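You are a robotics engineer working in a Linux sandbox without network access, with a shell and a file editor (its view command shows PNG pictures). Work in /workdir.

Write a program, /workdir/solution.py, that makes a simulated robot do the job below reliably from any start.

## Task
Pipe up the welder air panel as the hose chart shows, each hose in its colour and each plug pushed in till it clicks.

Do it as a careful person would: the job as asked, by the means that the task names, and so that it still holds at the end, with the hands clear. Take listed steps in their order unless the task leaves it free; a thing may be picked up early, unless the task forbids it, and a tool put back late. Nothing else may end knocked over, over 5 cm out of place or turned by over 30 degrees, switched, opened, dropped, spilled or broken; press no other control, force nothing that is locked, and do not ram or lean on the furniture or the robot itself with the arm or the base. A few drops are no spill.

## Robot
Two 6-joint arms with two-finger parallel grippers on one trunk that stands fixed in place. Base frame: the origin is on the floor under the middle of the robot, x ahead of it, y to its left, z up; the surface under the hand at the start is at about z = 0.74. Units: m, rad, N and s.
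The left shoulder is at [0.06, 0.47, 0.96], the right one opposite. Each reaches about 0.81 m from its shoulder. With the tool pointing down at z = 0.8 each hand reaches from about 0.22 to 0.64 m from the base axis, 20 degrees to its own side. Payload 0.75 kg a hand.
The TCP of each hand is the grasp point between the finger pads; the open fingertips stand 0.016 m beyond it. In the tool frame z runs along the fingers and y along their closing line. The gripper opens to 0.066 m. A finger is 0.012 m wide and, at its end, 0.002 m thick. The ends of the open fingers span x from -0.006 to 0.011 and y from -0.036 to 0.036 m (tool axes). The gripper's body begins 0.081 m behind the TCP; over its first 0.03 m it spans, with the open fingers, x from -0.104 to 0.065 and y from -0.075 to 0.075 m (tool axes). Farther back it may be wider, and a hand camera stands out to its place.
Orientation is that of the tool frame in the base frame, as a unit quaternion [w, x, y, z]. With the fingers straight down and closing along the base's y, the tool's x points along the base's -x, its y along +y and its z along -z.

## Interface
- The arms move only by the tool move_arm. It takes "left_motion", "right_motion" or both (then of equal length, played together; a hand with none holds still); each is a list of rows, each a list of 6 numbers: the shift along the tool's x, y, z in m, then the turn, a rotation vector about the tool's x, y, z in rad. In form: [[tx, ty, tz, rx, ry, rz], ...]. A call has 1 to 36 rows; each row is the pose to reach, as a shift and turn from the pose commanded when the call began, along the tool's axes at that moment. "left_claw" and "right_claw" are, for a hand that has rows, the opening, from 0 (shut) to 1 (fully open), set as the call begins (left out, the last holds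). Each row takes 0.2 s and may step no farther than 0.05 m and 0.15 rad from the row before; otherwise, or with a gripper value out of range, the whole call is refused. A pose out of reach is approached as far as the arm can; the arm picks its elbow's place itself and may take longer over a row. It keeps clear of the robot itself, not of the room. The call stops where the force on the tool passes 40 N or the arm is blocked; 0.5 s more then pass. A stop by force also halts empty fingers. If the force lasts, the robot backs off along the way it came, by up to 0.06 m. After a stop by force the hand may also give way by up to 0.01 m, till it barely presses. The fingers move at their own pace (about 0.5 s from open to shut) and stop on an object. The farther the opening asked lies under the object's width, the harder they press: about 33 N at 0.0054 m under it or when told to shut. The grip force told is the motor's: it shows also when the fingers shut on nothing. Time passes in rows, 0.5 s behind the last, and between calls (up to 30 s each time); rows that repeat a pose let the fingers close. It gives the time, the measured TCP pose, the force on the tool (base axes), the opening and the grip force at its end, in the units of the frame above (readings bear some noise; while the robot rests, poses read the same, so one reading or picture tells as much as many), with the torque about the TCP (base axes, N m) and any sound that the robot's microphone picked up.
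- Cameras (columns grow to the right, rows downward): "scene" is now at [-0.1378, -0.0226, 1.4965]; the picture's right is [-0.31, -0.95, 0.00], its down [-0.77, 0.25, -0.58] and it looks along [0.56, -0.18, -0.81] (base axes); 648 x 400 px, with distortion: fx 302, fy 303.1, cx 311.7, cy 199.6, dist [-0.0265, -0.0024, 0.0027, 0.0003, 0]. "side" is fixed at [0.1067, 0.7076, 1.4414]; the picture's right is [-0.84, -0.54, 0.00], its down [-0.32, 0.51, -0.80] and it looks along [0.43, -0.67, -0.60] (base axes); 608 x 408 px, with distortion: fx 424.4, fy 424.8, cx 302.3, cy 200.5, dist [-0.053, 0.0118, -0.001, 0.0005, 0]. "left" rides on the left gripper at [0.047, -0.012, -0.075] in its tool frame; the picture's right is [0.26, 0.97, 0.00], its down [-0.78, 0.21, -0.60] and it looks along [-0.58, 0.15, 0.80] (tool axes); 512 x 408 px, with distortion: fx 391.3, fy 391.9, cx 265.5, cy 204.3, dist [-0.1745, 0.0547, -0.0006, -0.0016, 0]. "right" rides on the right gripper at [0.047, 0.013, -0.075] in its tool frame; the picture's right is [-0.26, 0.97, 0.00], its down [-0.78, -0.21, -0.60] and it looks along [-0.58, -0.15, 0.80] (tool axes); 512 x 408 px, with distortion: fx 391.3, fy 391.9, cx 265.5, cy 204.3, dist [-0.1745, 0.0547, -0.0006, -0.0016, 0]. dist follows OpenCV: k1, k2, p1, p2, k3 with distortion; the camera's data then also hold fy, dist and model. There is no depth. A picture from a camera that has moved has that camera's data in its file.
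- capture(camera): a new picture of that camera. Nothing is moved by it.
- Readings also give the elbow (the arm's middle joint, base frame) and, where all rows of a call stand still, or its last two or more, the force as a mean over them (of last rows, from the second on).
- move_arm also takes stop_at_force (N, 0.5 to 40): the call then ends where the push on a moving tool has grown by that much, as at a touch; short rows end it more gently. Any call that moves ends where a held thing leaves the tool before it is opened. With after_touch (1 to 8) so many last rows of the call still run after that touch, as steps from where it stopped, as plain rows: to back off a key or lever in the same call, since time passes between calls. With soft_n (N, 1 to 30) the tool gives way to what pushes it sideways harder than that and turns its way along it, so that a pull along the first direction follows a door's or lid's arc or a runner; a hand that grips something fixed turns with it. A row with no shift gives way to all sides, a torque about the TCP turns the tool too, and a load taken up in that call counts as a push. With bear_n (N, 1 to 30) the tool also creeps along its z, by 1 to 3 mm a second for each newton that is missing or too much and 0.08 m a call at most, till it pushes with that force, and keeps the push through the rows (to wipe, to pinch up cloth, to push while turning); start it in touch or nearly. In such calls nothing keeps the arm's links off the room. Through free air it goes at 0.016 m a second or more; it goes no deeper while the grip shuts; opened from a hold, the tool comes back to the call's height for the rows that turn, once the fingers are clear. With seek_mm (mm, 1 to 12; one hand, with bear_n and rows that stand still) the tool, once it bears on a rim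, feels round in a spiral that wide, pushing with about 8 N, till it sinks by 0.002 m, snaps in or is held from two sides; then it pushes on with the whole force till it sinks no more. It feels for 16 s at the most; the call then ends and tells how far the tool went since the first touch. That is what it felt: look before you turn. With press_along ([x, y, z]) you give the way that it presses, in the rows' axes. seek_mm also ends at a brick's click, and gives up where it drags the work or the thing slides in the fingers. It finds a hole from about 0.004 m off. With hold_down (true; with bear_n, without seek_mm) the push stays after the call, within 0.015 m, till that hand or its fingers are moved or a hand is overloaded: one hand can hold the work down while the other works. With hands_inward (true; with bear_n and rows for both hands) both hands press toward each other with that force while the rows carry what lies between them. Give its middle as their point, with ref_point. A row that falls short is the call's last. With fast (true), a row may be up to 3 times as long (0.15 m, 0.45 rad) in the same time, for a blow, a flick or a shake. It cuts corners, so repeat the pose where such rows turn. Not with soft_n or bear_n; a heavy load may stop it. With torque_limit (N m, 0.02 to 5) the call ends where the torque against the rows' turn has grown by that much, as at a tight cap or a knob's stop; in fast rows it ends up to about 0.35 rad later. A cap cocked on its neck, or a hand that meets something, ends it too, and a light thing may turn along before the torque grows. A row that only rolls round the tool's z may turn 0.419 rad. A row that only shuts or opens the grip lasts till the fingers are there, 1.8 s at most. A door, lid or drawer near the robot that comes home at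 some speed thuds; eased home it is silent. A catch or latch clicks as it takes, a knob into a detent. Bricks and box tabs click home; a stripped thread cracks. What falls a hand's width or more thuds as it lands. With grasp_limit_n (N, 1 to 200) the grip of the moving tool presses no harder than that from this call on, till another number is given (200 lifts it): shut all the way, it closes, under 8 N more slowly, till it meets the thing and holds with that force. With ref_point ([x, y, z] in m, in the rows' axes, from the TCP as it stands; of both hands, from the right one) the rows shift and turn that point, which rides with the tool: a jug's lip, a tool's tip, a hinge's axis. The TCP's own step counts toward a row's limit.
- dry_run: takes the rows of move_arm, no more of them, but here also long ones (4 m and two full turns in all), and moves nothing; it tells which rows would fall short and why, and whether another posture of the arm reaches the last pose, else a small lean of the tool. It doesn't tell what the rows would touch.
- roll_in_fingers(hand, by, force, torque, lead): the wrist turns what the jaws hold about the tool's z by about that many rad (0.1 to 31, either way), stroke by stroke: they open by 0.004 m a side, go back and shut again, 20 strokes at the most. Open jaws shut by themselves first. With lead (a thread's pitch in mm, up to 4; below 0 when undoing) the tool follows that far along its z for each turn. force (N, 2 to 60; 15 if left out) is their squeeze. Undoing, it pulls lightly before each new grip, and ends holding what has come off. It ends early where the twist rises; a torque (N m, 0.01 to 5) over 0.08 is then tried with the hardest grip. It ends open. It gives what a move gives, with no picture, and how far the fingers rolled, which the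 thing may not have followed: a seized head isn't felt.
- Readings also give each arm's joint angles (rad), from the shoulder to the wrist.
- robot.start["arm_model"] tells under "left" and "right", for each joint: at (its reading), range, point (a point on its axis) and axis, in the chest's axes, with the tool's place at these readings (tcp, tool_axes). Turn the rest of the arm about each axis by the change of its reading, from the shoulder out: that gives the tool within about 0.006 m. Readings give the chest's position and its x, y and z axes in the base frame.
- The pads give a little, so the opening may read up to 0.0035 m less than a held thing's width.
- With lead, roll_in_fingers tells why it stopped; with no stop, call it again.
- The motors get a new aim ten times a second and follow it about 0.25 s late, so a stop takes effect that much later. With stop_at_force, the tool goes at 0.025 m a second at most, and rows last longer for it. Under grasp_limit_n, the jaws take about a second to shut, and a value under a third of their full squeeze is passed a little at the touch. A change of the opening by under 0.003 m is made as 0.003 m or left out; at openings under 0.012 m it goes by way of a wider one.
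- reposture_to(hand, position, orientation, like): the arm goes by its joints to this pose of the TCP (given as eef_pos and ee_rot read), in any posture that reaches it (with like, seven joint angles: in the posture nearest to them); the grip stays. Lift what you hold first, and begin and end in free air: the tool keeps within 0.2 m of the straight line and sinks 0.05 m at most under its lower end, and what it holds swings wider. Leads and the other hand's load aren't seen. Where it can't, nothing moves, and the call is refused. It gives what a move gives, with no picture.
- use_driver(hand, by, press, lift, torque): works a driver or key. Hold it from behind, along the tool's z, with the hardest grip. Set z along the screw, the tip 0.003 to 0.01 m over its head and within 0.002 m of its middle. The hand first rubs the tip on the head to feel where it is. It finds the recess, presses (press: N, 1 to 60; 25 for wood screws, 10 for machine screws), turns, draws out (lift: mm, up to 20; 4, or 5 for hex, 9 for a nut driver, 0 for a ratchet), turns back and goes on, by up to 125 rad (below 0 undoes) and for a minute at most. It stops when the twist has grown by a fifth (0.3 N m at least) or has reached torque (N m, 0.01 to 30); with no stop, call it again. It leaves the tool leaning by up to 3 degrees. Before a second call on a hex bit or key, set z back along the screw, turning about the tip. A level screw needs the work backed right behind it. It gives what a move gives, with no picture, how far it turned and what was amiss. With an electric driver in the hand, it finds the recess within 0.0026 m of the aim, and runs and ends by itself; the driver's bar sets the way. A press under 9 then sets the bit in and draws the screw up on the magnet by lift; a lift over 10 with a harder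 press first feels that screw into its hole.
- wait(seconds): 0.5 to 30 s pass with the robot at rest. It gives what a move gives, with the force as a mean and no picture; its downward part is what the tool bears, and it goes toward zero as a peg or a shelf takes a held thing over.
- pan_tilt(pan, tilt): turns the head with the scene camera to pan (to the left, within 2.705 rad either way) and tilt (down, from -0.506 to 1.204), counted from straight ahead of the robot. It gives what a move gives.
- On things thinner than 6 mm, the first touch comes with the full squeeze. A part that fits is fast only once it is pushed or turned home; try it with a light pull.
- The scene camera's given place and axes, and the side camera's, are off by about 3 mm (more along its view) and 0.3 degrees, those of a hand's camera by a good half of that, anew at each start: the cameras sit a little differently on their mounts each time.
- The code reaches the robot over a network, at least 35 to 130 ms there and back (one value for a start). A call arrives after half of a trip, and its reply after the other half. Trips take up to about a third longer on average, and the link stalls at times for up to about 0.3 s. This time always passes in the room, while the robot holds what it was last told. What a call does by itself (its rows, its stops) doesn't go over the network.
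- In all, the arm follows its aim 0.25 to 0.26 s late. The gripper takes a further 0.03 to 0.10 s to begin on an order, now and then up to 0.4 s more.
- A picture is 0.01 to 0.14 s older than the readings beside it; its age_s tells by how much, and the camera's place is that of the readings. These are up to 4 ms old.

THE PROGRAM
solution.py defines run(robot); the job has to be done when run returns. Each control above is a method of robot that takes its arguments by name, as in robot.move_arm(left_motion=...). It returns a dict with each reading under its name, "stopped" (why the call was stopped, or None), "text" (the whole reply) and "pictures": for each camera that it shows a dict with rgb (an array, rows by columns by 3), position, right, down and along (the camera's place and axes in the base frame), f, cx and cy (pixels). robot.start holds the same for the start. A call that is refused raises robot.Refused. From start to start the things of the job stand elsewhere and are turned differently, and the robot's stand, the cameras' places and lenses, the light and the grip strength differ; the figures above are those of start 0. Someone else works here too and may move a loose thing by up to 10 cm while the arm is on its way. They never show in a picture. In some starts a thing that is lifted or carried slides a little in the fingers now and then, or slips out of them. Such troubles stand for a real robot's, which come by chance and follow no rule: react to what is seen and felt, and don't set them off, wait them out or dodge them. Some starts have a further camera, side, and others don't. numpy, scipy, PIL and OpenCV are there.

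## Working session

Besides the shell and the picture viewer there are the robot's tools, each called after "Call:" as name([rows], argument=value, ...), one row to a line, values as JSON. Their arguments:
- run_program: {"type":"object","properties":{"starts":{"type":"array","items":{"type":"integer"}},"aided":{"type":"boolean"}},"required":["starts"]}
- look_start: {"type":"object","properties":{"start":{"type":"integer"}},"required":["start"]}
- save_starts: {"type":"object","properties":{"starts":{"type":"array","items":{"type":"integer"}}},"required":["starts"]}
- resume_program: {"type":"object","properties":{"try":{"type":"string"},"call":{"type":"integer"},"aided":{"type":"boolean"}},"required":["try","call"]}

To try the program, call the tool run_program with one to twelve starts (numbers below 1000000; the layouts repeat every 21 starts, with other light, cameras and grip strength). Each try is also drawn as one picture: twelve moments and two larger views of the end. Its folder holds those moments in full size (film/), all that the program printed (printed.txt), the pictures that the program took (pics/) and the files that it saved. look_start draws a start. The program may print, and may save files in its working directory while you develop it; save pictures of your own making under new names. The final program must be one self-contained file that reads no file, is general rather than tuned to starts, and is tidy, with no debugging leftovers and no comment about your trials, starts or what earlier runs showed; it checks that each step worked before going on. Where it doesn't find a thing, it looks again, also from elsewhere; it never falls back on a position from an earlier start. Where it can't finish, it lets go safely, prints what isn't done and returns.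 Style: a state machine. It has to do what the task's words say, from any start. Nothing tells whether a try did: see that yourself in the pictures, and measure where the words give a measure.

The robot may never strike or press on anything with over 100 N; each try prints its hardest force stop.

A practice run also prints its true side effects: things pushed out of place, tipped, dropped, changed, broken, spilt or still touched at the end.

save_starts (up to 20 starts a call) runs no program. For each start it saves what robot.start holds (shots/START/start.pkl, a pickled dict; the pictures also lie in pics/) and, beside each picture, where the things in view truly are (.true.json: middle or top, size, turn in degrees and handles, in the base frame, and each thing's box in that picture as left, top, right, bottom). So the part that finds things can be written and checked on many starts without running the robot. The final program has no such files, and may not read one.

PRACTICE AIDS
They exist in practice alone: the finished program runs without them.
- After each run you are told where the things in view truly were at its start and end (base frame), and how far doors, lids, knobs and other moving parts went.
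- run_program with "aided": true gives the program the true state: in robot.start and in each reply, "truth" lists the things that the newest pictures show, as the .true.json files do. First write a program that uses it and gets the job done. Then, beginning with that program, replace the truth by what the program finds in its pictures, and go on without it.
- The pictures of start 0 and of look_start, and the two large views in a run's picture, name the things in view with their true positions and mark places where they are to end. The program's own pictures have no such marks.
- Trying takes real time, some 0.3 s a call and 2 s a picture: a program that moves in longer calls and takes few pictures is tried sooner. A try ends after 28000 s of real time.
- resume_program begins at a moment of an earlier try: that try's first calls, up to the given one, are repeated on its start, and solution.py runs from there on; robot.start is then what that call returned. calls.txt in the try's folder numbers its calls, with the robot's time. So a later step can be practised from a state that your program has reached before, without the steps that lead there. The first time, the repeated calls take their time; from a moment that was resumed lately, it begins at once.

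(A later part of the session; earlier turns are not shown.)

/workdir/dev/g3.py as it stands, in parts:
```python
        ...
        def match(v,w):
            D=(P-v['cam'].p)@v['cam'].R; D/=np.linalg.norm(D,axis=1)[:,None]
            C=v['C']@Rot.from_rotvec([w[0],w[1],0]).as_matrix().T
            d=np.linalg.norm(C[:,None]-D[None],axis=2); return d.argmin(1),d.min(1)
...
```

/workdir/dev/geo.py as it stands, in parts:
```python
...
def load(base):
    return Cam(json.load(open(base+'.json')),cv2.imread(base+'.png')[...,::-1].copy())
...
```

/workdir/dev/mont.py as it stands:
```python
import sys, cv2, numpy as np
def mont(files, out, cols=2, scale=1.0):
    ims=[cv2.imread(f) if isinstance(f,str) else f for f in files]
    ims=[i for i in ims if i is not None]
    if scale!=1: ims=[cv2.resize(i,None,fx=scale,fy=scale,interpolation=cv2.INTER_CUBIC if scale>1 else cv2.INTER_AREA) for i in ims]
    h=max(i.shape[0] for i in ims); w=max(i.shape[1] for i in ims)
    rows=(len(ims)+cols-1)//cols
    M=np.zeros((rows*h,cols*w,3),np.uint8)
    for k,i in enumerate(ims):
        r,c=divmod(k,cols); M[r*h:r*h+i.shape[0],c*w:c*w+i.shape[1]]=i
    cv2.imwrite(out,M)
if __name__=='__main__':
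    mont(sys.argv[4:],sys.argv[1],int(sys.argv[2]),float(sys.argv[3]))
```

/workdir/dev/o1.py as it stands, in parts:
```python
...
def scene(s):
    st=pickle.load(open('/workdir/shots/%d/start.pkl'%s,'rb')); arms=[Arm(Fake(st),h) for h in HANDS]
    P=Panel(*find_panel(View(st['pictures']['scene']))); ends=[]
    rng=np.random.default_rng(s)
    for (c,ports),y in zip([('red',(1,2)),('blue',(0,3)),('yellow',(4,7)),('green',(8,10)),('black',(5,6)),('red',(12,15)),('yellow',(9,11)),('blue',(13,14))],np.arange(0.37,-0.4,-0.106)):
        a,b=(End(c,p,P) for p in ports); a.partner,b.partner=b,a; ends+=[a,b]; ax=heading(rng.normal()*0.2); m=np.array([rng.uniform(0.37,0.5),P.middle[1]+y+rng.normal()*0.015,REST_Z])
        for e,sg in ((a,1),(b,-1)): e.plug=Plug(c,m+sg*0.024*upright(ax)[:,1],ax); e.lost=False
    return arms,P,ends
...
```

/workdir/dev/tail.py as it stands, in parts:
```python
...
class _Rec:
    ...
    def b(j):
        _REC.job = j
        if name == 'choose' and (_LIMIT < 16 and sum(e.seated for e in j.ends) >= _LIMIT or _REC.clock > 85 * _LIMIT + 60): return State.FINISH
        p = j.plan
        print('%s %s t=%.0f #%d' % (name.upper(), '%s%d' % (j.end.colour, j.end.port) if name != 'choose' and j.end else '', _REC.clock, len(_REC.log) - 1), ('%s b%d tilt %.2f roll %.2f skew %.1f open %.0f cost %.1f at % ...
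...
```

```bash
cd /workdir/dev; cat > s3.py <<'E'
import re,glob
for f in sorted(glob.glob('/workdir/runs/014_start*/trace.txt')):
    n=f.split('start')[1].split('/')[0]; buf=None
    for l in open(f):
        if l.startswith('GRASP'): buf=[re.sub(r' land.*','',l.strip()[6:]).replace('tilt ','').replace('roll ','r').replace('skew ','k').replace('open ','o').replace('cost ','c')]
        elif buf is not None:
            m=re.match(r'\s+(feel|move).*err \[(\S+) (\S+) (\S+)\].*F \[(.*?)\]',l)
            if m: buf.append('%s%.0f(%s)'%(m.group(1)[0],float(m.group(4)),m.group(5).split()[2]))
            if 'stopped in' in l: buf.append('STOP')
            m=re.search('closed to (\S+)',l)
            if m: print(n,' '.join(buf),'=>',m.group(1))
            if l.startswith(('CARRY','RELAY','RECOVER','SET','ALIGN')): buf=None
E
python s3.py
```

```text
42 black6 t=555 #340 l b1 0.65 r0.06 k0.4 o31 c12.0 at [-34 -2 7]/-28/0 s0.70 m8(12) m0(2) => 0.0
42 black6 t=620 #380 l b1 0.00 r0.00 k-0.4 o27 c5.1 at [-26 18 8]/-23/2 s0.63 leash 91 m0(3) f-0(4) f0(4) f-2(4) f-1(3) f0(5) f2(11) m-0(1) => 0.0
42 yellow11 t=926 #602 r b1 0.65 r0.00 k0.0 o21 c4.9 at [-23 -93 8]/8/-0 s0.97 m5(10) m-0(1) => 0.0
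42 yellow11 t=940 #611 r b1 0.65 r0.00 k-0.2 o32 c4.8 at [-23 -95 8]/6/0 s0.98 m8(15) m0(5) => 0.0
42 yellow11 t=956 #622 r b1 0.25 r0.00 k0.0 o27 c4.0 at [-15 -93 7]/3/3 s1.03 leash 55 m4(6) f4(8) f4(11) m0(2) => 0.0
42 yellow11 t=1020 #664 r b1 0.25 r0.00 k0.4 o27 c5.4 at [-20 -98 8]/-37/-4 s0.63 leash 85 m0(4) f1(5) f2(6) f2(7) f2(8) f3(9) f4(12) m-0(2) => 0.0
42 yellow11 t=1088 #710 r b1 0.25 r0.00 k0.0 o27 c3.7 at [-23 -95 8]/-44/-4 s0.56 leash 85 m0(2) f-1(3) f2(3) f1(3) f-1(4) f1(3) f2(8) => 0.8
42 yellow11 t=1211 #781 r b1 0.50 r0.00 k0.0 o27 c26.2 at [-15 -98 8]/-49/-2 s0.62 leash 37 m-2(3) f-0(3) f0(5) f1(2) f2(2) f3(3) f3(7) => 0.0
42 yellow11 t=1287 #828 r b1 0.25 r0.00 k0.0 o27 c3.7 at [-22 -98 8]/-33/-2 s0.60 leash 85 m1(4) f1(4) f3(4) f3(6) f4(11) m0(-1) => 0.0
45 green8 t=150 #78 l b1 0.25 r0.00 k0.0 o27 c7.0 at [-58 110 6]/-5/2 s0.99 leash 37 m-0(4) f-0(3) f1(3) f-2(2) f0(3) f0(4) f2(6) => 10.4
45 green8 t=175 #92 l b1 0.25 r0.00 k0.0 o27 c6.8 at [-56 109 6]/-11/1 s0.97 leash 37 m-1(3) f0(3) f1(4) f-0(4) f-0(4) f1(3) f2(6) => 10.4
45 green8 t=199 #106 l b1 0.25 r0.00 k0.4 o27 c7.6 at [-54 110 6]/-16/1 s0.97 leash 43 m0(3) f-0(3) f1(2) f0(3) f-1(3) f2(3) f2(6) => 10.4
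45 green8 t=223 #120 l b1 0.25 r0.00 k0.4 o27 c7.5 at [-49 131 6]/6/1 s0.98 leash 43 m-1(3) f-0(3) f-0(3) f0(3) f2(2) f1(2) f2(6) => 10.0
45 yellow11 t=831 #511 r b1 0.65 r0.00 k0.2 o32 c4.8 at [-31 -152 8]/-22/-0 s0.94 m8(15) m1(5) => 0.0
45 yellow11 t=845 #520 r b1 0.65 r0.12 k0.0 o27 c4.4 at [-30 -152 7]/-22/0 s0.97 m2(5) f4(11) m-1(2) => 0.0
45 yellow11 t=863 #532 r b1 0.25 r0.00 k0.0 o27 c4.7 at [-26 -149 7]/-21/-1 s0.96 leash 79 m2(3) f1(5) f2(7) f2(7) f4(9) f5(16) m-0(2) => 0.0
45 black6 t=1341 #885 l b1 0.75 r0.06 k0.0 o27 c24.8 at [-28 -5 7]/-28/3 s0.69 m0(11) m-1(3) => 2.8
45 black6 t=1366 #899 l b1 0.75 r0.12 k0.0 o27 c25.4 at [-25 -2 7]/-27/2 s0.69 m0(13) m-0(3) => 2.4
45 black6 t=1391 #914 l b1 0.25 r0.00 k0.0 o27 c3.5 at [-29 33 7]/-23/0 s0.80 leash 61 m-2(3) f-0(3) f2(5) f3(5) f4(8) f6(14) m2(1) => 0.0
45 black6 t=1411 #932 l b1 0.25 r0.00 k0.0 o27 c4.3 at [-26 16 7]/-22/1 s0.78 leash 73 m-2(3) f-0(3) f1(3) f2(5) f4(8) f6(13) m-0(2) => 0.0
47 black6 t=549 #349 r b1 0.65 r0.12 k0.4 o31 c11.7 at [-32 0 7]/-28/0 s0.70 m5(11) m0(4) => 0.0
47 black6 t=568 #360 r b1 0.55 r0.12 k0.4 o37 c10.2 at [-33 0 7]/-27/-0 s0.66 m9(16) m2(8) => 0.0
47 red15 t=978 #686 r b1 0.25 r0.00 k-0.4 o27 c3.8 at [-99 -313 8]/-77/1 s0.75 leash 73 m1(4) f-0(5) f1(5) f0(4) f1(6) f-0(4) f-0(7) => 0.0
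49 red2 t=278 #176 l b1 0.00 r0.00 k0.0 o27 c0.0 at [-94 385 8]/-83/2 s1.01 leash 97 m-0(3) f0(3) f-0(4) f-0(7) f2(11) m1(-5) => 0.0
49 yellow11 t=599 #431 r b1 0.65 r0.00 k0.0 o21 c4.9 at [-27 -97 8]/3/-0 s0.98 m11(21) m2(6) => 0.0
49 yellow11 t=618 #444 r b1 0.65 r0.00 k0.0 o27 c23.4 at [-25 -98 7]/5/1 s0.63 m9(19) m1(8) => 5.5
50 black6 t=426 #298 r b1 0.85 r-0.12 k0.0 o21 c11.5 at [-27 170 8]/40/-0 s0.86 m4(11) m-0(2) => 0.0
50 green8 t=568 #412 r b1 0.65 r-0.12 k0.0 o21 c6.2 at [-126 -170 7]/2/3 s0.90 m1(4) f1(5) f-0(4) f-0(5) f1(7) f3(15) m1(-8) => 15.6
50 green10 t=627 #445 r b1 0.00 r0.00 k0.0 o27 c1.1 at [-184 -246 8]/147/-1 s0.57 leash 73 m5(13) m1(-6) => 0.0
50 green10 t=678 #468 r b1 0.00 r0.00 k0.0 o27 c7.0 at [-270 -303 7]/76/-3 s0.90 leash 67 m3(23) m0(-7) => 0.0
51 black6 t=458 #283 r b1 0.00 r0.00 k0.0 o27 c8.3 at [-28 19 7]/-22/-1 s0.87 leash 121 m1(3) f-0(4) f-3(3) f-1(2) f0(2) f2(1) f1(5) => 0.0
51 red12 t=1214 #818 r b1 0.45 r0.12 k0.0 o27 c13.2 at [-128 -374 8]/19/9 s0.86 m3(9) m3(-6) => 0.0
51 red12 t=1234 #829 r b1 0.65 r0.06 k0.2 o32 c13.3 at [-125 -372 9]/19/8 s0.84 m2(6) f-0(8) f-1(6) f0(4) f1(7) f2(17) m3(-8) => 5.3
51 blue0 t=1292 #875 l b1 0.65 r-0.06 k-0.2 o32 c5.3 at [-29 290 8]/21/1 s0.93 m2(17) m2(2) => 0.0
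52 red2 t=44 #21 l b1 0.00 r0.00 k0.0 o27 c4.5 at [-168 322 7]/13/-0 s1.01 leash 61 m1(4) f-1(5) f-0(6) f1(12) m2(-4) => 0.0
53 yellow7 t=866 #581 l b1 0.65 r0.00 k0.0 o27 c0.5 at [-87 267 7]/17/1 s0.99 m1(5) f-0(5) f0(4) f-0(4) f-0(5) f1(14) m0(-5) => 0.0/workdir/dev/s3.py:10: SyntaxWarning: invalid escape sequence '\S'
  m=re.search('closed to (\S+)',l)
```

```bash
cd /workdir/runs; awk '/^APPROACH green8/,/t=627/' 014_start50/trace.txt | cut -c1-170 | grep -v "^      [ 0-9]" | head -50; awk '/^GRASP blue3 t=1215/,/t=1235/' 014_start52/trace.txt | cut -c1-190; cat ../dev/cr.py; grep -n "HOSE_LENGTH\|^FINGER" ../src/a_base.py
```

```text
APPROACH green8 t=562 #410 
    move r [379 -269 791] err [-0.3 0.2 1.7] F [-5 -4 4] gap 33.0 q [0.84 0.35 2.34 -1.53 0.51 2.18]
  #412 look rings [11, 12] 
      *8 green [-126 -170 7]/2/3 s0.90  
GRASP green8 t=568 #412 r b1 tilt 0.65 roll -0.12 skew 0.0 open 21 cost 6.2 at [-126 -170 7]/2/3 s0.90 land [-63 -141 8]/-39/0 s0.00 over 0
    move r [398 -271 771] err [-0.4 0.4 1.1] F [-4 -4 4] gap 21.0 q [0.80 0.45 2.30 -1.71 0.51 2.33]
    feel err [1.7 -0.7 1.1] z 767.3 F [-4 -3 5]
    feel err [-0.0 0.5 -0.4] z 762.7 F [-4 -3 4]
    feel err [-0.3 -0.2 -0.5] z 760.7 F [-6 -3 5]
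    feel err [1.4 1.1 1.4] z 761.1 F [-4 -3 7]
    feel err [0.6 1.6 2.6] z 760.8 F [-7 -3 15]
    move r [410 -271 761] err [0.5 0.9 1.0] F [2 3 -8] gap 21.0 q [0.77 0.50 2.27 -1.81 0.51 2.39]
    grip gap 15.6 force 32.5
grasp, green plug for port 9: the fingers closed to 15.6 mm
RECOVER green8 t=576 #420 
    grip gap 23.6 force 0.1
    move r [358 -266 880] err [-0.7 0.3 -2.2] F [2 -0 -7] gap 23.6 q [0.91 0.06 2.37 -1.15 0.61 1.76]
CHOOSE  t=579 #422 
FIND green10 t=579 #422 
    move r [308 -283 910] err [0.3 -1.1 -0.1] F [-6 -5 -2] gap 65.5 q [0.65 -0.03 2.13 0.02 1.01 0.63]
  #424 look rings [9, 10, 11, 12, 13, 14, 15] 
    move r [277 -270 910] err [1.0 0.1 -2.3] F [6 5 -2] gap 65.5 q [0.74 -0.07 2.19 0.02 1.00 0.22]
  #426 look rings [8, 9, 10, 11, 12] 
      *10 green [-184 -247 8]/147/-1 s0.57  
    move r [296 -300 910] err [-1.1 -0.6 -2.4] F [5 3 -4] gap 65.5 q [0.63 -0.08 2.20 0.02 1.00 1.10]
  #428 look rings [12, 13, 14, 15] 
CHOOSE  t=590 #428 
FIND green8 t=590 #428 
    move r [255 -201 913] err [1.4 -2.0 -1.0] F [-5 -7 -2] gap 65.5 q [0.94 0.03 2.05 0.01 1.03 0.83]
  #430 look rings [8, 9, 10, 11, 12, 13] 
    move r [260 -191 913] err [-0.2 -0.6 -0.9] F [-5 -8 -2] gap 65.5 q [0.95 0.06 2.01 0.02 1.05 0.29]
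  #432 look rings [8, 9] 
    move r [276 -211 913] err [1.4 -0.3 -1.5] F [4 7 -3] gap 65.5 q [0.88 0.05 2.03 0.02 1.04 1.35]
  #434 look rings [10, 11, 12, 13, 14, 15] 
    move r [257 -195 913] err [0.3 -0.6 -0.6] F [0 1 -6] gap 65.5 q [0.95 0.05 2.03 0.02 1.04 0.91]
  #436 look rings [8, 9, 10, 11, 12, 13, 14] 
    move r [260 -102 913] err [-2.1 -2.8 0.2] F [-5 -8 -1] gap 65.5 q [1.08 0.28 1.70 0.01 1.14 0.41]
  #438 look rings [2, 8] 
    move r [281 -296 913] err [-1.1 0.6 -1.2] F [7 6 -1] gap 65.5 q [0.68 -0.13 2.23 0.02 1.00 1.25]
  #440 look rings [13, 14, 15] 
    move r [261 -23 913] err [-0.9 -3.0 -1.4] F [-4 -10 -1] gap 65.5 q [1.15 0.51 1.34 0.02 1.27 1.28]
  #442 look rings [8, 9, 10, 11] 
      *8 green [-319 -57 8]/4/-22 s0.64  
CHOOSE  t=620 #442 
APPROACH green10 t=620 #442 
    move r [388 -407 903] err [-0.3 0.1 0.7] F [-7 -1 0] gap 65.5 q [0.20 0.05 2.05 0.02 1.01 -0.86]
    move r [388 -407 798] err [1.1 -0.4 1.9] F [1 -0 4] gap 38.5 q [0.19 0.29 2.16 0.02 0.66 -0.87]
  #445 look rings [] 
GRASP green10 t=627 #445 r b1 tilt 0.00 roll 0.00 skew 0.0 open 27 cost 1.1 at [-184 -246 8]/147/-1 s0.57 leash 73 land [-140 -165 8]/-1/0 s0.00 over 0
APPROACH green8 t=1157 #726 
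GRASP blue3 t=1215 #831 l b-1 tilt 0.75 roll 0.00 skew 0.0 open 21 cost 7.1 at [-143 479 8]/8/1 s0.94 land [-71 343 7]/43/0 s0.00 over 0
    move l [377 478 769] err [0.2 0.6 0.6] F [-4 -1 6] gap 20.8 q [0.08 0.41 2.71 0.19 -0.76 -0.03]
    feel err [0.3 -0.1 0.8] z 764.8 F [-4 -2 7]
    feel err [-0.0 -0.0 -0.4] z 760.7 F [-4 -1 6]
    feel err [1.0 0.6 0.8] z 760.1 F [-6 -0 6]
    feel err [0.2 0.8 0.9] z 758.8 F [-10 2 12]
    move l [388 481 759] err [1.8 -0.3 3.1] F [2 1 -7] gap 20.8 q [0.07 0.46 2.66 0.18 -0.78 -0.03]
    grip gap 14.4 force 32.8
CARRY blue3 t=1222 #838 
    move l [475 210 806] err [-0.7 -0.1 0.6] F [-6 4 4] gap 14.4 q [0.76 0.52 1.97 1.65 -0.51 -1.11]
  #840 look rings [3] held [5.4 2.3 0.1] pitch 1.7 yaw 0.2 s 0.86 tip [-32.0 -4.0 0.9]
carry, blue plug for port 4: the plug sits badly in the fingers
RECOVER blue3 t=1226 #840 
SET_DOWN blue3 t=1226 #840 
    move l [391 478 765] err [-0.1 0.7 1.0] F [-4 -1 6] gap 14.4 q [0.07 0.45 2.67 0.18 -0.80 -0.03]
    grip gap 24.4 force 0.0
    #843 move_arm  heard: thud, thud
    move l [335 471 880] err [-0.6 0.3 -1.4] F [-2 -2 -6] gap 24.4 q [0.16 -0.31 2.85 0.83 -0.29 -0.67]
CHOOSE  t=1235 #843 
from lib import *
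# usage: cr.py cols run:idx ...   crops around the fingertips
ims=[]
for a in sys.argv[2:]:
    run,i=a.split(':'); L=loadlog(run); im=pic(L[int(i)])['rgb'][...,::-1]
    im=(np.clip(im/255*1.25,0,1)**0.8*255).astype(np.uint8); cv2.putText(im,a,(5,22),0,0.6,(0,255,255),2); ims.append(cv2.resize(im,(400,319),interpolation=cv2.INTER_AREA))
c=int(sys.argv[1])
while len(ims)%c: ims.append(ims[0]*0)
cv2.imwrite('/workdir/pics/a.png',np.vstack([np.hstack(ims[k:k+c]) for k in range(0,len(ims),c)]))
38:HOSE_LENGTH, HOSE_RADIUS, HOSE_STEP = 0.4, 3 * MM, 6 * MM
41:FINGER = MM * np.array([[7, 0, 17], [7, 1.5, 17], [-3, 0, 16.5], [-22, 5, -50], [-22, 30, -50],
```

```bash
cd /workdir/dev; python cr.py 4 014_start50:410 014_start50:412 014_start50:424 014_start50:430 014_start50:434 014_start50:445 014_start52:831 014_start52:840 2>&1 | tail -3; sed -n 25,60p ../src/a_base.py
```

```text
# The bench and the panel's make: ports per block from left to right, and their spacing.
TABLE_Z = 0.74
BLOCKS = (2, 3, 1, 4, 1, 3, 2)
PORT_PITCH, BLOCK_PITCH, PORT_HEIGHT = 42 * MM, 54 * MM, 50 * MM
RING_RADIUS, RING_INSIDE = 10.5 * MM, 6.05 * MM
PANEL_TOP = 0.14

# A plug, along its axis from the seam between the coloured sleeve and the steel barrel.
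PLUG_RADIUS = 8 * MM
BOOT_END, SLEEVE_END, BARREL_END, TIP = -26 * MM, -18 * MM, 12 * MM, 28 * MM
REST_Z, SEATED_DEPTH = TABLE_Z + PLUG_RADIUS, TIP - BARREL_END

# A hose's length from seam to seam, its radius, and the step in which it is traced.
HOSE_LENGTH, HOSE_RADIUS, HOSE_STEP = 0.4, 3 * MM, 6 * MM

# The hull of one finger in tool axes, with y counted outward from its pad.
FINGER = MM * np.array([[7, 0, 17], [7, 1.5, 17], [-3, 0, 16.5], [-22, 5, -50], [-22, 30, -50],
                        [20, 30, -50], [15, 3, -50]])
FULL_OPENING = 66 * MM

# How many setbacks it takes until a plug is given up.
PATIENCE = 12


class Trouble(Exception):
    """A step did not work out."""


# ---------------------------------------------------------------- geometry

def unit(v):
    return v / np.maximum(np.linalg.norm(v, axis=-1, keepdims=True), 1e-12)


def turn(vector):
    return cv2.Rodrigues(np.array(vector, float))[0]
```

View /workdir/pics/a.png

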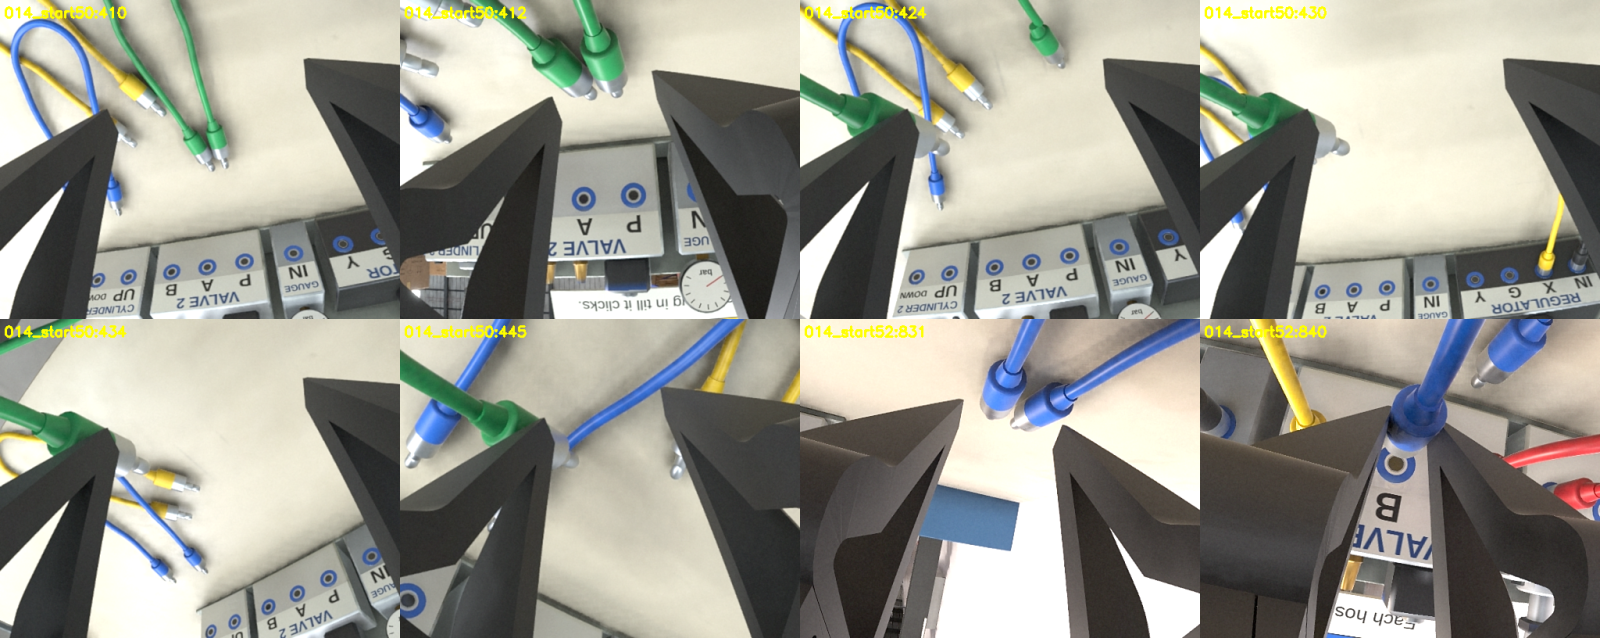

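```bash
cd /workdir/dev; cat > s4.py <<'E'
import re,glob,numpy as np
SW=[351,309,255,213,171,117,63,21,-21,-63,-117,-171,-213,-255,-309,-351]
P={0:3,3:0,1:2,2:1,4:7,7:4,5:6,6:5,8:10,10:8,9:11,11:9,12:15,15:12,13:14,14:13}
rows=[]
for f in sorted(glob.glob('/workdir/runs/01[24]_start*/trace.txt')):
    n=f.split('runs/')[1].split('/')[0].replace('_start','.'); known={}; pend=None; relayed=set()
    for l in open(f):
        m=re.match(r'\s+\*?(\d+) (\w+) \[(\S+) (\S+) (\S+)\]/(\S+)/(\S+) s(\S+)',l)
        if m:
            p=int(m.group(1)); v=[float(m.group(k)) for k in (3,4,6,8)]; known[p]=v
            if pend and pend.get('done') and p==P[pend['port']] and v[3]>0.66: pend['land']=v; rows.append(pend); pend=None
        m=re.match(r'GRASP (\D+)(\d+) t=(\d+) #\d+ (\w) b(\S+) tilt.* at \[(\S+) (\S+) (\S+)\]/(\S+)/',l)
        if m:
            p=int(m.group(2)); a=[float(m.group(k)) for k in (6,7,9)]
            if 'leash' in l: relayed|={p,P[p]}
            if 'land' in l and 'leash' not in l:
                c=[known.get(p),known.get(P[p])]; c=[v for v in c if v]; b=max(c,key=lambda v:np.hypot(v[0]-a[0],v[1]-a[1]))
                pend=dict(n=n,name=m.group(1)+m.group(2),port=p,a=a,b=b,rel=p in relayed,t=m.group(3))
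        if pend and l.startswith('PUSH'): pend['done']=1
        if pend and l.startswith('SET_DOWN'): pend=None
out=[]
for r in rows:
    s=np.sign(SW[P[r['port']]]-SW[r['port']]); y0=SW[r['port']]
    f=lambda v:'%4.0f %4.0f /%4.0f'%(v[0],s*(v[1]-y0),s*v[2])
    out.append((s*(r['b'][1]-y0),'%-7s %-8s %s A %s | B %s | -> %s %s'%(r['n'],r['name'],'R' if r['rel'] else ' ',f(r['a']),f(r['b']),f(r['land']),'FOOT' if r['land'][0]>-38 else '')))
for _,l in sorted(out): print(l)
E
python s4.py
```

```text
014.45  black5   R A  -94 -146 / -49 | B -104  -34 /  10 | ->  -29  127 /  29 FOOT
014.52  red2     R A -160   54 /  85 | B -208   38 / 125 | ->  -20   13 /  31 FOOT
012.27  yellow4    A  -43   17 /   1 | B  -44   65 /   0 | ->  -26   76 /  16 FOOT
014.44  green8   R A -135   74 /  -6 | B -131   94 / -18 | ->  -14   -0 /  -1 FOOT
014.48  green8   R A -137   78 /  -5 | B -134   99 / -17 | ->  -51   95 /  30 
014.47  green8   R A -139   83 /  -3 | B -134  103 / -15 | ->  -87  124 /  47 
014.44  red2       A  -67   60 /  11 | B  -76  107 /  11 | ->  -62  112 /  35 
014.48  red2     R A  -59   70 /  14 | B  -67  108 /   8 | ->  -52  128 /  38 
014.52  red12    R A -140   90 /  -1 | B -136  108 / -14 | ->  -22  -41 / -43 FOOT
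014.45  green10  R A  -23   24 /  13 | B -134  115 /  46 | ->  -95  152 /  71 
014.45  blue13     A -100   73 /  12 | B -111  120 /  12 | ->  -48  115 /  32 
014.47  blue13     A -173   75 /   5 | B -178  120 /   3 | -> -155  141 /  74 
014.49  blue0      A -174   74 / -16 | B -163  121 / -17 | ->  -98  134 /  54 
012.25  blue0      A -113   80 /  -8 | B -108  125 / -10 | ->  -53  137 /  38 
014.48  yellow7  R A -134  107 /  21 | B -140  125 /   8 | ->  -85  148 /  53 
012.28  yellow7    A  -38   78 /   2 | B  -38  126 /   1 | ->  -47   93 /  25 
014.49  yellow7    A  -38   78 /   0 | B  -38  126 /   1 | ->  -28   58 /  10 FOOT
014.46  blue0      A -113   79 /  -8 | B -107  128 /  -9 | ->  -66  145 /  43 
014.51  green8   R A -127   83 /  -5 | B -123  133 /  -5 | -> -121  160 /  67 
014.50  blue0      A  -53   88 /  12 | B  -64  135 /  12 | ->  -62  106 /  37 
014.42  blue13     A -118   92 /  14 | B -131  138 /  14 | ->  -33  106 /  26 FOOT
014.49  blue13     A  -91   94 /  15 | B -105  138 /  15 | ->  -85  132 /  46 
012.30  yellow7    A  -76  114 /  24 | B  -83  140 /  15 | ->  -86  133 /  50 
014.46  green8   R A -182  161 /  96 | B -205  141 /  78 | -> -213  179 / 126 
014.43  yellow7    A  -85   95 /  -0 | B  -86  143 /   0 | ->  -76  118 /  42 
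014.42  yellow7    A -161  105 /  39 | B -185  144 /  35 | ->  -63  113 /  39 
014.52  green8   R A -133  123 /   7 | B -131  144 /  -4 | ->  -25   -8 / -31 FOOT
014.52  yellow7  R A -141  117 /   4 | B -139  144 /  -7 | -> -118  142 /  58 
014.46  yellow7  R A -134   95 /   1 | B -133  145 /   1 | -> -101  136 /  55 
014.53  blue13     A  -41    8 /  -3 | B -137  145 /  51 | ->  -94  127 /  49 
014.43  black5   R A -143  127 /  -8 | B -139  146 / -20 | ->  -44   95 /  30 
014.53  green8   R A -134  112 /   3 | B -138  147 /  -4 | ->  -45   91 /  26 
012.27  blue0      A -114   99 /   1 | B -115  148 /   0 | ->  -55   98 /  34 
014.42  green8   R A -126  105 /   2 | B -126  148 /   0 | ->  -90  152 /  50 
014.51  red2     R A -114   84 /  -7 | B -108  148 /  -2 | ->  -48  128 /  38 
014.50  yellow4  R A -140  127 /   5 | B -138  149 /  -6 | -> -115  150 /  63 
014.47  red2     R A -137  132 /   4 | B -133  151 /  -8 | ->  -94  133 /  52 
014.49  red2     R A -137  134 /   5 | B -136  154 /  -7 | ->  -88  131 /  48 
014.51  yellow9    A  -70  124 / -33 | B  -64  155 /  -4 | ->  -27   43 /  52 FOOT
014.44  yellow7    A -120  118 /  18 | B -133  156 /  14 | -> -101  139 /  57 
014.42  blue3    R A -230   92 / -74 | B -166  158 / -17 | -> -104   94 /  84 
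014.49  green8   R A -136  137 /  14 | B -140  159 /   3 | ->  -28   53 /   4 FOOT
014.51  yellow7    A  -74  115 /  31 | B  -97  160 /  32 | ->  -75  120 /  43 
014.47  blue0    R A -137  142 /  -1 | B -133  161 / -13 | ->  -49   91 /  30 
014.48  blue13     A  -29  142 /  28 | B  -35  165 /  16 | ->  -83  134 /  45 
014.43  green8   R A -130  147 /  -1 | B -130  170 / -12 | ->  -83  142 /  53 
014.46  black5     A -130  125 /  -1 | B -130  173 /  -1 | -> -116  169 /  63 
014.44  black5     A -137  140 /   9 | B -143  177 /   3 | ->  -71  115 /  42 
014.53  blue3    R A -104  158 /  17 | B -112  178 /   1 | ->  -77  164 /  50 
014.53  red2     R A -129  157 /   8 | B -131  179 /  -2 | -> -122  157 /  63 
014.43  blue13     A  -41  132 /   5 | B  -45  180 /   5 | ->  -27   18 / -14 FOOT
014.49  yellow9  R A -140  164 /  -1 | B -137  183 / -13 | ->  -28   34 /  -3 FOOT
014.51  black5     A -114  145 /  34 | B -147  184 /  35 | ->  -28   98 /  22 FOOT
012.30  black5     A -115  144 /  34 | B -150  185 /  36 | ->  -64  132 /  42 
014.53  black5     A  -90  145 /  16 | B -102  185 /  13 | ->  -49  -72 / -61 
012.28  black5     A  -72  150 /  -1 | B  -68  186 /  -7 | ->  -29   76 /  17 FOOT
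014.52  yellow9  R A -136  138 /   2 | B -138  186 /   2 | -> -125  152 /  70 
014.43  yellow9  R A -143  158 /  -1 | B -138  187 / -11 | -> -107  151 /  60 
014.42  black5     A  -55  141 /  -4 | B  -54  189 /  -7 | ->  -35  119 /  28 FOOT
014.52  black5     A  -45  142 /   2 | B  -46  190 /   3 | ->  -90  150 /  54 
014.48  yellow9    A -135  158 / -19 | B -134  192 /  13 | -> -128   98 /  96 
014.45  yellow9    A -137  152 /  16 | B -149  194 /  12 | ->  -31   89 /  22 FOOT
014.53  yellow9    A  -99  150 / -25 | B  -80  194 / -26 | -> -114  152 /  63 
014.48  black5     A  -49  149 /   5 | B  -53  197 /   5 | ->  -27   25 /  -7 FOOT
014.47  black5     A -114  123 /  -8 | B -117  199 /   1 | ->  -35  116 /  28 FOOT
014.49  black5     A  -76  151 /  -0 | B  -77  199 /  -1 | ->  -28   59 /   6 FOOT
014.45  yellow7  R A -123   87 / -12 | B -144  202 /  18 | -> -117  143 /  62 
014.44  yellow9    A -121  168 /   3 | B -122  203 /  -3 | ->  -51   97 /  34 
014.45  red12    R A -142  184 / -14 | B -139  203 / -26 | ->  -27    8 / -21 FOOT
014.50  red2     R A -135  189 /  16 | B -138  207 /   4 | ->  -78  121 /  43 
014.47  yellow9    A  -73  171 / -35 | B  -65  211 /   1 | ->  -79  107 /  38 
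014.46  yellow9    A -132  167 /  -2 | B -134  215 /  -0 | -> -142  157 /  73 
014.44  blue13     A  -97  108 /   8 | B -140  217 /  37 | ->  -50  153 /  38 
014.42  yellow9    A  -44  172 /  -0 | B  -45  220 /   0 | ->  -23   30 /  -9 FOOT
014.47  yellow4  R A -136  123 /  -2 | B -144  222 /  20 | -> -159  223 /  73 
014.51  blue3    R A -141  204 /  -3 | B -139  223 / -15 | ->  -29   77 /  21 FOOT
014.49  red12    R A -138  206 /  -6 | B -131  234 / -15 | ->  -26   42 /  -1 FOOT
014.48  blue3    R A -142  157 / -11 | B -137  242 /  -1 | ->  -67  150 /  44 
014.50  black5   R A -132  206 /   4 | B -137  245 /   0 | ->  -27  -53 / -40 FOOT
014.48  red12    R A -128  233 /   1 | B -126  251 / -12 | -> -113  151 /  59 
014.53  red12    R A -132  227 / -50 | B -109  263 / -20 | -> -156  121 / 100 
014.53  yellow7  R A -113  153 /  -1 | B -128  265 /  23 | -> -137  168 /  75 
014.52  blue13   R A -133  237 /   3 | B -132  269 /  -5 | -> -133  148 /  66 
014.44  red12    R A -133  271 /  85 | B -150  275 /  71 | -> -147  197 /  80 
014.47  red12    R A -148  260 /  17 | B -191  305 /  60 | ->  -88   98 /  73 
014.44  blue3    R A  -91  331 /  33 | B -111  343 /  61 | -> -154  119 / 101 
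```

```bash
cd /workdir/dev; cat x20.py; cat lib.py | head -60; ls ../shots | head -30; python - <<'E'
import json,glob
for f in sorted(glob.glob('/workdir/shots/*/pics/*scene.true.json'))[:3]:
    t=json.load(open(f)); t=t if isinstance(t,list) else t.get('things',t)
    print(f,[(x['name'],[round(v,2) for v in x.get('centre',x.get('top',[]))]) for x in t])
E
```

```text
_VAR = [0]
def _watch(j, point):
    other = [a for a in j.arms if a is not j.arm][0]
    best = None
    for dy in (0.42, 0.5, 0.6):
        for dx in (0.0, -0.1):
            eye = np.array([0.33 + dx, point[1] - j.arm.side * dy, 0.93]); along = unit(np.array([0.33, point[1], 0.86]) - eye)
            for spin in np.arange(0, 6.28, 0.3):
                right = unit(np.cross(along, UP)); cam = pose(np.column_stack([right, np.cross(along, right), along]) @ turn(UP * spin), eye)
                tool = cam @ np.linalg.inv(other.mount)
                c = strain(other, [tool], 1) + dy + 50 * (tool[2, 3] < 0.85)
                if best is None or c < best[0]: best = (c, tool)
    print('watch', best[0])
    if best[0] < 40: other.jump(other.solve(best[1], 1))
    return other
def _relay(j):
    arm, end, step, panel = j.arm, j.end, j.step, j.panel
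    k = _VAR[0]; _VAR[0] += 1
    print('RELAY variant', k, 't=%.0f' % _REC.clock)
    lane = panel.local(np.array([step.landing.seam, step.goal.seam]))
    path = relay_path(arm, arm.held, panel, step.goal, step.landing)
    table = [((0.08, 0, .175), (0.06, 0.3, .125), (0.03, 0.8, .065), (0, 1, .005)),
             ((0.08, -0.3, .175), (0.06, -0.3, .12), (0.03, -0.3, .06), (0.015, -0.3, .02), (0, 1.3, .005)),
             ((0.08, -0.3, .175), (0.06, -0.3, .12), (0.03, 0, .075), (0.015, 1.3, .05), (0, 1.3, .005)),
             ((0.08, -0.5, .175), (0.06, 0.3, .125), (0.03, 1.3, .065), (0, 1.5, .005))][k % 4]
    tools = [holding(arm.held, lying(panel, end.colour, lane[1, 0] + a, lane[0, 1] + b * (lane[1, 1] - lane[0, 1])), c) for a, b, c in table]
    end.relays = end.partner.relays = end.relays + 1
    other = _watch(j, step.goal.seam)
    arm.travel(path[:3], step=0.025)
    end.plug, end.partner.plug = step.goal, step.landing
    if k == 0:
        j.robot.capture(camera=other.hand)
        for t in tools:
            arm.move([t], step=0.02); j.robot.capture(camera=other.hand)
    else:
        arm.move(tools, step=0.02)
    j.let_go()
    j.robot.capture(camera=other.hand)
    other.jump(other.solve(park_pose(other), 1))
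    j.step = None
    return State.FIND
Job.relay = _relay
def _choose(j):
    _REC.job = j
    print('CHOOSE')
    k = _VAR[0]
    if k >= 4 or _REC.clock > 230: return State.FINISH
    pl = Planner(j.ends, j.panel, j.arms)
    port = (1, 13, 1, 13)[k]; lane = (0.5, -0.5, 0.42, -0.42)[k]
    index = [i for i, h in enumerate(pl.hoses) if port in (h[0].port, h[1].port)][0]
    j.step = pl.relay(index, len(pl.hoses) + int(np.argmin(abs(LANES - lane))))[1]; j.end = j.step.end
    return State.APPROACH if j.end.fresh and j.end.looks else State.FIND
Job.choose = _choose
import sys,glob,pickle,time,json
sys.path.insert(0,'/workdir/dev')
import importlib.util
open('/workdir/dev/_core.py','w').write(''.join(open(f).read() for f in sorted(glob.glob('/workdir/src/[a-z]_*.py'))))
from _core import *
from mont import mont
np.set_printoptions(precision=4,suppress=True,linewidth=170)
def loadlog(d): return pickle.load(open(('/workdir/runs/'+d if '/' not in d else d)+'/log.pkl','rb'))
def pic(entry,c=None):
    ps=entry[2]['pictures']; c=c or list(ps)[0]; p=dict(ps[c])
    p['rgb']=cv2.imdecode(np.frombuffer(p['rgb'],np.uint8),1); return p
class Fake:
    def __init__(s,start): s.start=start
def bgr(view): return np.ascontiguousarray((view.rgb[...,::-1]*255).astype(np.uint8))
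def draw(im,view,plug,k=1,text=None):
    pts,_,c=outline(plug,view.eye); pts=place(pose(upright(plug.axis),plug.seam),pts)
    for u,cc in zip(view.project(pts),c): cv2.circle(im,tuple(np.round(((u+.5)*k-.5)*8).astype(int)),8,(255,0,255) if cc else (255,255,0),-1,cv2.LINE_AA,3)
    cv2.putText(im,text or '%.2f'%plug.score,tuple((view.project(plug.seam)*k+[15,0]).astype(int)),0,0.5,(0,0,255),1)
def tplugs(truth):
    out=[]
    for t in truth:
        if 'plug' in t['name']:
            a=heading(np.radians(t['yaw']+90),np.radians(90-t['tilt'])); out.append(Plug(t['name'].split()[0],np.array(t['centre'])-0.001*a,a))
    return out
def views(run):
    V=pickle.load(open('/workdir/runs/%s/views.pkl'%run,'rb'))
    class D(dict):
        def __getitem__(s,i):
            import copy; v=copy.copy(dict.__getitem__(s,i)); v.rgb=v.rgb.astype(np.float32)/255; v.smooth=cv2.GaussianBlur(v.rgb,(0,0),0.6); v.open=v.open.astype(np.float32); v.maps={}; return v
    return D(V)
def crop(view,centre,half=(70,95),k=3):
    c=np.round(centre).astype(int); im=(np.clip(view.rgb[...,::-1]*1.3,0,1)**0.75*255).astype(np.uint8)
    im=cv2.copyMakeBorder(im,200,200,200,200,0)[c[1]+200-half[1]:c[1]+200+half[1],c[0]+200-half[0]:c[0]+200+half[0]]
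    im=cv2.resize(im,None,fx=k,fy=k,interpolation=cv2.INTER_CUBIC); o=c-np.array(half)
    def dot(us,col,r=8):
        for u in np.reshape(us,(-1,2)): cv2.circle(im,tuple(np.round(((u-o+.5)*k-.5)*8).astype(int).tolist()),r,col,-1,cv2.LINE_AA,3)
    return im,dot

def overlay(v,p,half=(60,85),k=3,text=''):
    im,dot=crop(v,v.project(p.at(-0.004)),half,k); pts,_,cc=outline(p,v.eye); u=v.project(place(pose(upright(p.axis),p.seam),pts)); vis=v.visible(u)
    dot(u[vis&cc],(255,0,255),10); dot(u[vis&~cc],(255,255,0),10); dot(u[~vis],(0,0,255),6); cv2.putText(im,text,(3,16),0,0.55,(0,255,255),2); return im

def views(run):
    return pickle.load(open('/workdir/runs/%s/views.pkl'%run,'rb'))
_LOGS={}
def getview(run,i,hide=True):
    if run not in _LOGS: _LOGS[run]=(loadlog(run),views(run))
    L,V=_LOGS[run]; d=V[i]; v=View(pic(L[i])); v.frame,v.tool,v.rings=d['frame'],d['tool'],[]; panel=Panel(*d['panel'])
    for side in (-1,1): v.hide(place(v.tool,(FINGER+[0,d['gap']/2,0])*[1,side,1]),4)
    if hide:
        for c,p in d['seated']:
            for corners in panel.seated(c,p).hulls(): v.hide(corners,1)
    return v,panel,d
def noted(run,colour=None):
    import re
    out=[]; i=None
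    for l in open('/workdir/runs/%s/trace.txt'%run):
        m=re.match(r'\s+#(\d+) look',l)
        if m: i=int(m.group(1))
        m=re.match(r'\s+(\*?)(\d+) (\w+) \[(\S+) (\S+) (\S+)\]/(\S+)/(\S+) s(\S+)',l)
0
1
10
11
12
13
14
15
16
17
18
19
2
3
4
5
6
7
8
9
/workdir/shots/0/pics/000_scene.true.json [('blue air hose', [0.27, 0.18, 0.74]), ('blue hose plug', [0.35, 0.26, 0.75]), ('blue hose plug', [0.38, 0.22, 0.75]), ('red air hose', [0.32, 0.29, 0.74]), ('red hose plug', [0.41, 0.34, 0.75]), ('red hose plug', [0.43, 0.3, 0.75]), ('yellow air hose', [0.28, 0.08, 0.74]), ('yellow hose plug', [0.36, 0.16, 0.75]), ('yellow hose plug', [0.39, 0.12, 0.75]), ('black air hose', [0.38, -0.05, 0.74]), ('black hose plug', [0.49, -0.02, 0.75]), ('black hose plug', [0.49, -0.07, 0.75]), ('green air hose', [0.36, 0.12, 0.75]), ('green hose plug', [0.46, 0.09, 0.75]), ('green hose plug', [0.44, 0.05, 0.75]), ('yellow air hose', [0.4, -0.26, 0.74])]
/workdir/shots/1/pics/000_scene.true.json [('blue air hose', [0.31, 0.27, 0.74]), ('blue hose plug', [0.43, 0.26, 0.75]), ('blue hose plug', [0.41, 0.21, 0.75]), ('red air hose', [0.36, 0.38, 0.74]), ('red hose plug', [0.46, 0.42, 0.75]), ('red hose plug', [0.47, 0.37, 0.75]), ('yellow air hose', [0.35, 0.14, 0.74]), ('yellow hose plug', [0.46, 0.16, 0.75]), ('yellow hose plug', [0.46, 0.12, 0.75]), ('black air hose', [0.31, -0.06, 0.74]), ('black hose plug', [0.42, -0.02, 0.75]), ('black hose plug', [0.42, -0.07, 0.75]), ('green air hose', [0.35, 0.04, 0.74]), ('green hose plug', [0.45, 0.07, 0.75]), ('green hose plug', [0.46, 0.03, 0.75]), ('yellow air hose', [0.3, -0.28, 0.74])]
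/workdir/shots/10/pics/000_scene.true.json [('blue air hose', [0.31, 0.28, 0.75]), ('blue hose plug', [0.42, 0.29, 0.75]), ('blue hose plug', [0.41, 0.24, 0.75]), ('red air hose', [0.27, 0.32, 0.74]), ('red hose plug', [0.37, 0.37, 0.75]), ('red hose plug', [0.38, 0.32, 0.75]), ('yellow air hose', [0.34, 0.2, 0.74]), ('yellow hose plug', [0.45, 0.17, 0.75]), ('yellow hose plug', [0.42, 0.13, 0.75]), ('black air hose', [0.39, -0.04, 0.74]), ('black hose plug', [0.5, -0.03, 0.75]), ('black hose plug', [0.5, -0.07, 0.75]), ('green air hose', [0.35, 0.03, 0.74]), ('green hose plug', [0.45, 0.08, 0.75]), ('green hose plug', [0.46, 0.03, 0.75]), ('yellow air hose', [0.32, -0.18, 0.75])]
```

```bash
cd /workdir/dev; python tr.py 014_start43 700 900 | sed 's/\]o0/]/' | cut -c1-170; grep -n "look\|stopped in" ../runs/014_start43/trace.txt | awk -F'#' '{split($2,a," "); if (a[1]>490 && a[1]<560) print a[1], a[2], a[3], a[4]}' | tr '\n' ';'
```

```text
yellow11 t=700 #488 r 0.45 r0.06 c0.9 at [-106 -215 7]/-60/-0 s0.97 g14.4 {-0.6,-0.6>16.2 f32/16!}
blue13 t=736 #519 r 0.65 r-0.06 k-0.2 o32 c2.6 at [-41 -387 7]/-5/0 s0.95 >[-63 -375 8] g14.8 {-2.1,-2.2>-2.3 f6/24} {-0.0,-0.6>15.5 f32/14!}
blue14 t=784 #563 r b-1 0.75 r-0.06 k-0.2 o32 c7.8 at [-27 -273 8]/16/1 s0.97 g14.4 {1.8,0.1>13.1 f41/23 STOP STOP STOP}
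 !t=809 #578 release: the hand did not arrive g30.4
 !t=813 #578 recover: the hand did not arrive
 !t=816 #578 find: the arm was stopped: stopped (right hand): the force on the tool passed its limit at 40 N (
 !t=819 #578 find: the arm was stopped: stopped (right hand): the force on the tool passed its limit at 65 N ( <#602 stop r7>
 !t=821 #578 find: the move was stopped x2
 !t=827 #578 recover: the move was stopped
 !t=831 #578 find: the move was stopped
 !t=833 #578 recover: the move was stopped
 !t=837 #578 find: the move was stopped
 !t=840 #578 recover: the move was stopped
 !t=843 #578 find: the move was stopped
 !t=845 #578 recover: the move was stopped
 !t=849 #578 find: the move was stopped
 !t=851 #578 recover: the move was stopped
 !t=855 #578 find: the move was stopped
 !t=857 #578 recover: the move was stopped
 !t=861 #578 find: the move was stopped
 !t=863 #578 recover: the move was stopped
 !t=867 #578 find: the move was stopped
 !t=869 #578 recover: the move was stopped
 !t=873 #578 find: the move was stopped
 !t=875 #578 recover: the move was stopped
 !t=879 #578 find: the move was stopped
 !t=882 #578 recover: the move was stopped
 !t=886 #578 find: the move was stopped
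 !t=888 #578 recover: the move was stopped
 !t=892 #578 find: the move was stopped
 !t=895 #578 recover: the move was stopped
 !t=898 #578 find: the move was stopped
498 look rings [11];502 look rings [11];517 look rings [14,;519 look rings [];529 look rings [13,;533 look rings [];544 look rings [15];559 look rings [14,;
```

```bash
cd /workdir/dev; awk '/^GRASP blue14 t=784/,/t=821/' ../runs/014_start43/trace.txt | cut -c1-260 | head -60; python cr.py 4 014_start43:559 014_start43:561 014_start43:563 014_start43:574 2>&1 | tail -1; ls ../runs/014_start43/film | head -20
```

```text
GRASP blue14 t=784 #563 r b-1 tilt 0.75 roll -0.06 skew -0.2 open 32 cost 7.8 at [-27 -273 8]/16/1 s0.97
    move r [493 -279 770] err [0.3 1.3 0.8] F [-6 -2 5] gap 32.0 q [0.57 0.57 2.08 1.15 -0.45 -0.80]
    feel err [0.3 0.6 -2.1] z 763.1 F [-5 -1 6]
    feel err [-0.6 0.4 0.5] z 762.8 F [-5 -2 4]
    feel err [-0.6 -0.1 0.7] z 761.1 F [-7 -1 5]
    feel err [0.4 -0.4 -0.1] z 758.9 F [-6 -1 5]
    feel err [0.1 -0.4 -0.2] z 757.4 F [-6 -2 6]
    feel err [-0.1 0.4 0.7] z 757.1 F [-11 -2 9]
    move r [506 -278 757] err [0.9 0.6 1.8] F [4 2 -7] gap 32.0 q [0.55 0.62 2.03 1.08 -0.45 -0.75]
    grip gap 14.4 force 32.5
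CARRY blue14 t=793 #572 
    move r [473 -305 807] err [-2.2 -0.1 -1.9] F [-9 -5 5] gap 14.4 q [0.58 0.42 2.17 1.49 -0.49 -1.10]
  #574 look rings [] held [4.9 1.5 -2.0] pitch 1.6 yaw -0.2 s 0.82 tip [-34.8 6.6 0.4]
ALIGN blue14 t=796 #574 roll -0.12
    move r [488 -309 806] err [-2.5 1.2 -2.4] F [-9 -3 4] gap 14.4 q [0.56 0.45 2.15 1.36 -0.51 -1.00]
    push tip [-13.1 4.9 1.9] F [-10.2 -1.3 3.4] gap 14.4 f -
    push tip [-10.1 3.8 0.9] F [-10.5 -0.2 2.4] gap 14.4 f -
  #578 look rings [] held [4.9 1.5 -1.9] pitch 1.6 yaw -0.5 s 0.77 tip [-9.3 3.7 0.5]
    push tip [-7.7 3.2 0.7] F [-11.3 1.4 2.9] gap 14.4 f -
    push tip [-3.3 1.6 -0.5] F [-11.8 1.8 3.8] gap 14.4 f -
    push tip [-1.5 1.8 0.1] F [-11.9 1.6 3.2] gap 14.4 f -
INSERT blue14 t=801 #581 
    push tip [0.3 0.6 -0.9] F [-14.9 2.4 4.8] gap 14.4 f 0
    push tip [2.1 0.1 -0.5] F [-17.0 1.3 3.0] gap 14.4 f 3
    push tip [3.4 -0.2 -0.8] F [-21.3 1.1 4.8] gap 14.4 f 6
    push tip [4.5 -0.0 -1.6] F [-23.4 1.4 5.6] gap 14.8 f 9
    push tip [7.0 0.1 -1.2] F [-22.8 1.4 2.2] gap 14.8 f 12
PUSH blue14 t=805 #586 
    #587 move_arm  stopped in row 3 (right hand): the force on the tool passed its limit at 40 N (the readings are from after the stop); the commanded pose is now the measured one
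    push tip [11.0 1.8 -1.4] F [-4.9 -0.4 6.0] gap 14.8 f 24
    #588 move_arm  stopped in row 3 (right hand): the force on the tool passed its limit at 40 N (the readings are from after the stop); the commanded pose is now the measured one
    push tip [12.7 1.9 -1.4] F [-4.6 -0.4 5.3] gap 14.8 f 32
    #589 move_arm  stopped in row 4 (right hand): the force on the tool passed its limit at 40 N (the readings are from after the stop); the commanded pose is now the measured one
    push tip [13.1 2.0 -1.0] F [-0.5 0.6 1.5] gap 14.8 f 41
RELEASE blue14 t=809 #589 
    move r [519 -312 802] err [-0.1 -0.0 -0.0] F [-1 0 -1] gap 14.8 q [0.49 0.50 2.04 1.38 -0.43 -1.14]
    grip gap 23.8 force 0.8
    #592 reposture_to  
    move r [496 -307 880] err [-11.3 4.6 -32.6] F [9 9 -26] gap 25.0 q [0.54 0.31 2.11 1.85 -0.44 -1.61]
release, blue plug for port 15: the hand did not arrive
RECOVER blue14 t=813 #593 
    grip gap 30.4 force 4.9
    #595 reposture_to  
    move r [477 -299 880] err [-8.8 2.4 -28.8] F [14 9 -29] gap 30.0 q [0.57 0.28 2.11 2.07 -0.46 -1.84]
recover, blue plug for port 15: the hand did not arrive
CHOOSE  t=816 #596 
FIND blue14 t=816 #596 
    #597 reposture_to  
    #598 reposture_to  stopped (right hand): the force on the tool passed its limit at 40 N (the readings are from after the stop); the commanded pose is now the measured one
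find, blue plug for port 15: the arm was stopped: stopped (right hand): the force on the tool passed its limit at 40 N (the readings are from after the stop); the commanded pose is now the measured one
RECOVER blue14 t=819 #598 
CHOOSE  t=819 #598 
FIND blue14 t=819 #598 
    #599 reposture_to  
    #600 reposture_to  stopped (right hand): the force on the tool passed its limit at 65 N (the readings are from after the stop); the commanded pose is now the measured one
find, blue plug for port 15: the arm was stopped: stopped (right hand): the force on the tool passed its limit at 65 N (the readings are from after the stop); the commanded pose is now the measured one
RECOVER blue14 t=821 #600 
IndexError: list index out of range
00_0s.png
01_41s.png
02_81s.png
03_126s.png
04_186s.png
05_258s.png
06_363s.png
07_499s.png
08_687s.png
09_802s.png
10_937s.png
11_989s.png
```

```bash
cd /workdir/dev; python cr.py 3 014_start43:563 014_start43:574 014_start43:578 2>&1 | tail -1; python - <<'E'
import cv2,numpy as np
a=cv2.imread('/workdir/pics/a.png'); ims=[cv2.imread('/workdir/runs/014_start43/film/'+f) for f in ('09_802s.png','11_989s.png')]
print([i.shape for i in ims])
ims=[cv2.resize(i,(600,int(i.shape[0]*600/i.shape[1]))) for i in ims]
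cv2.imwrite('/workdir/pics/a.png',np.vstack([a,np.hstack(ims)]))
E
```

```text
[(400, 640, 3), (400, 640, 3)]
```

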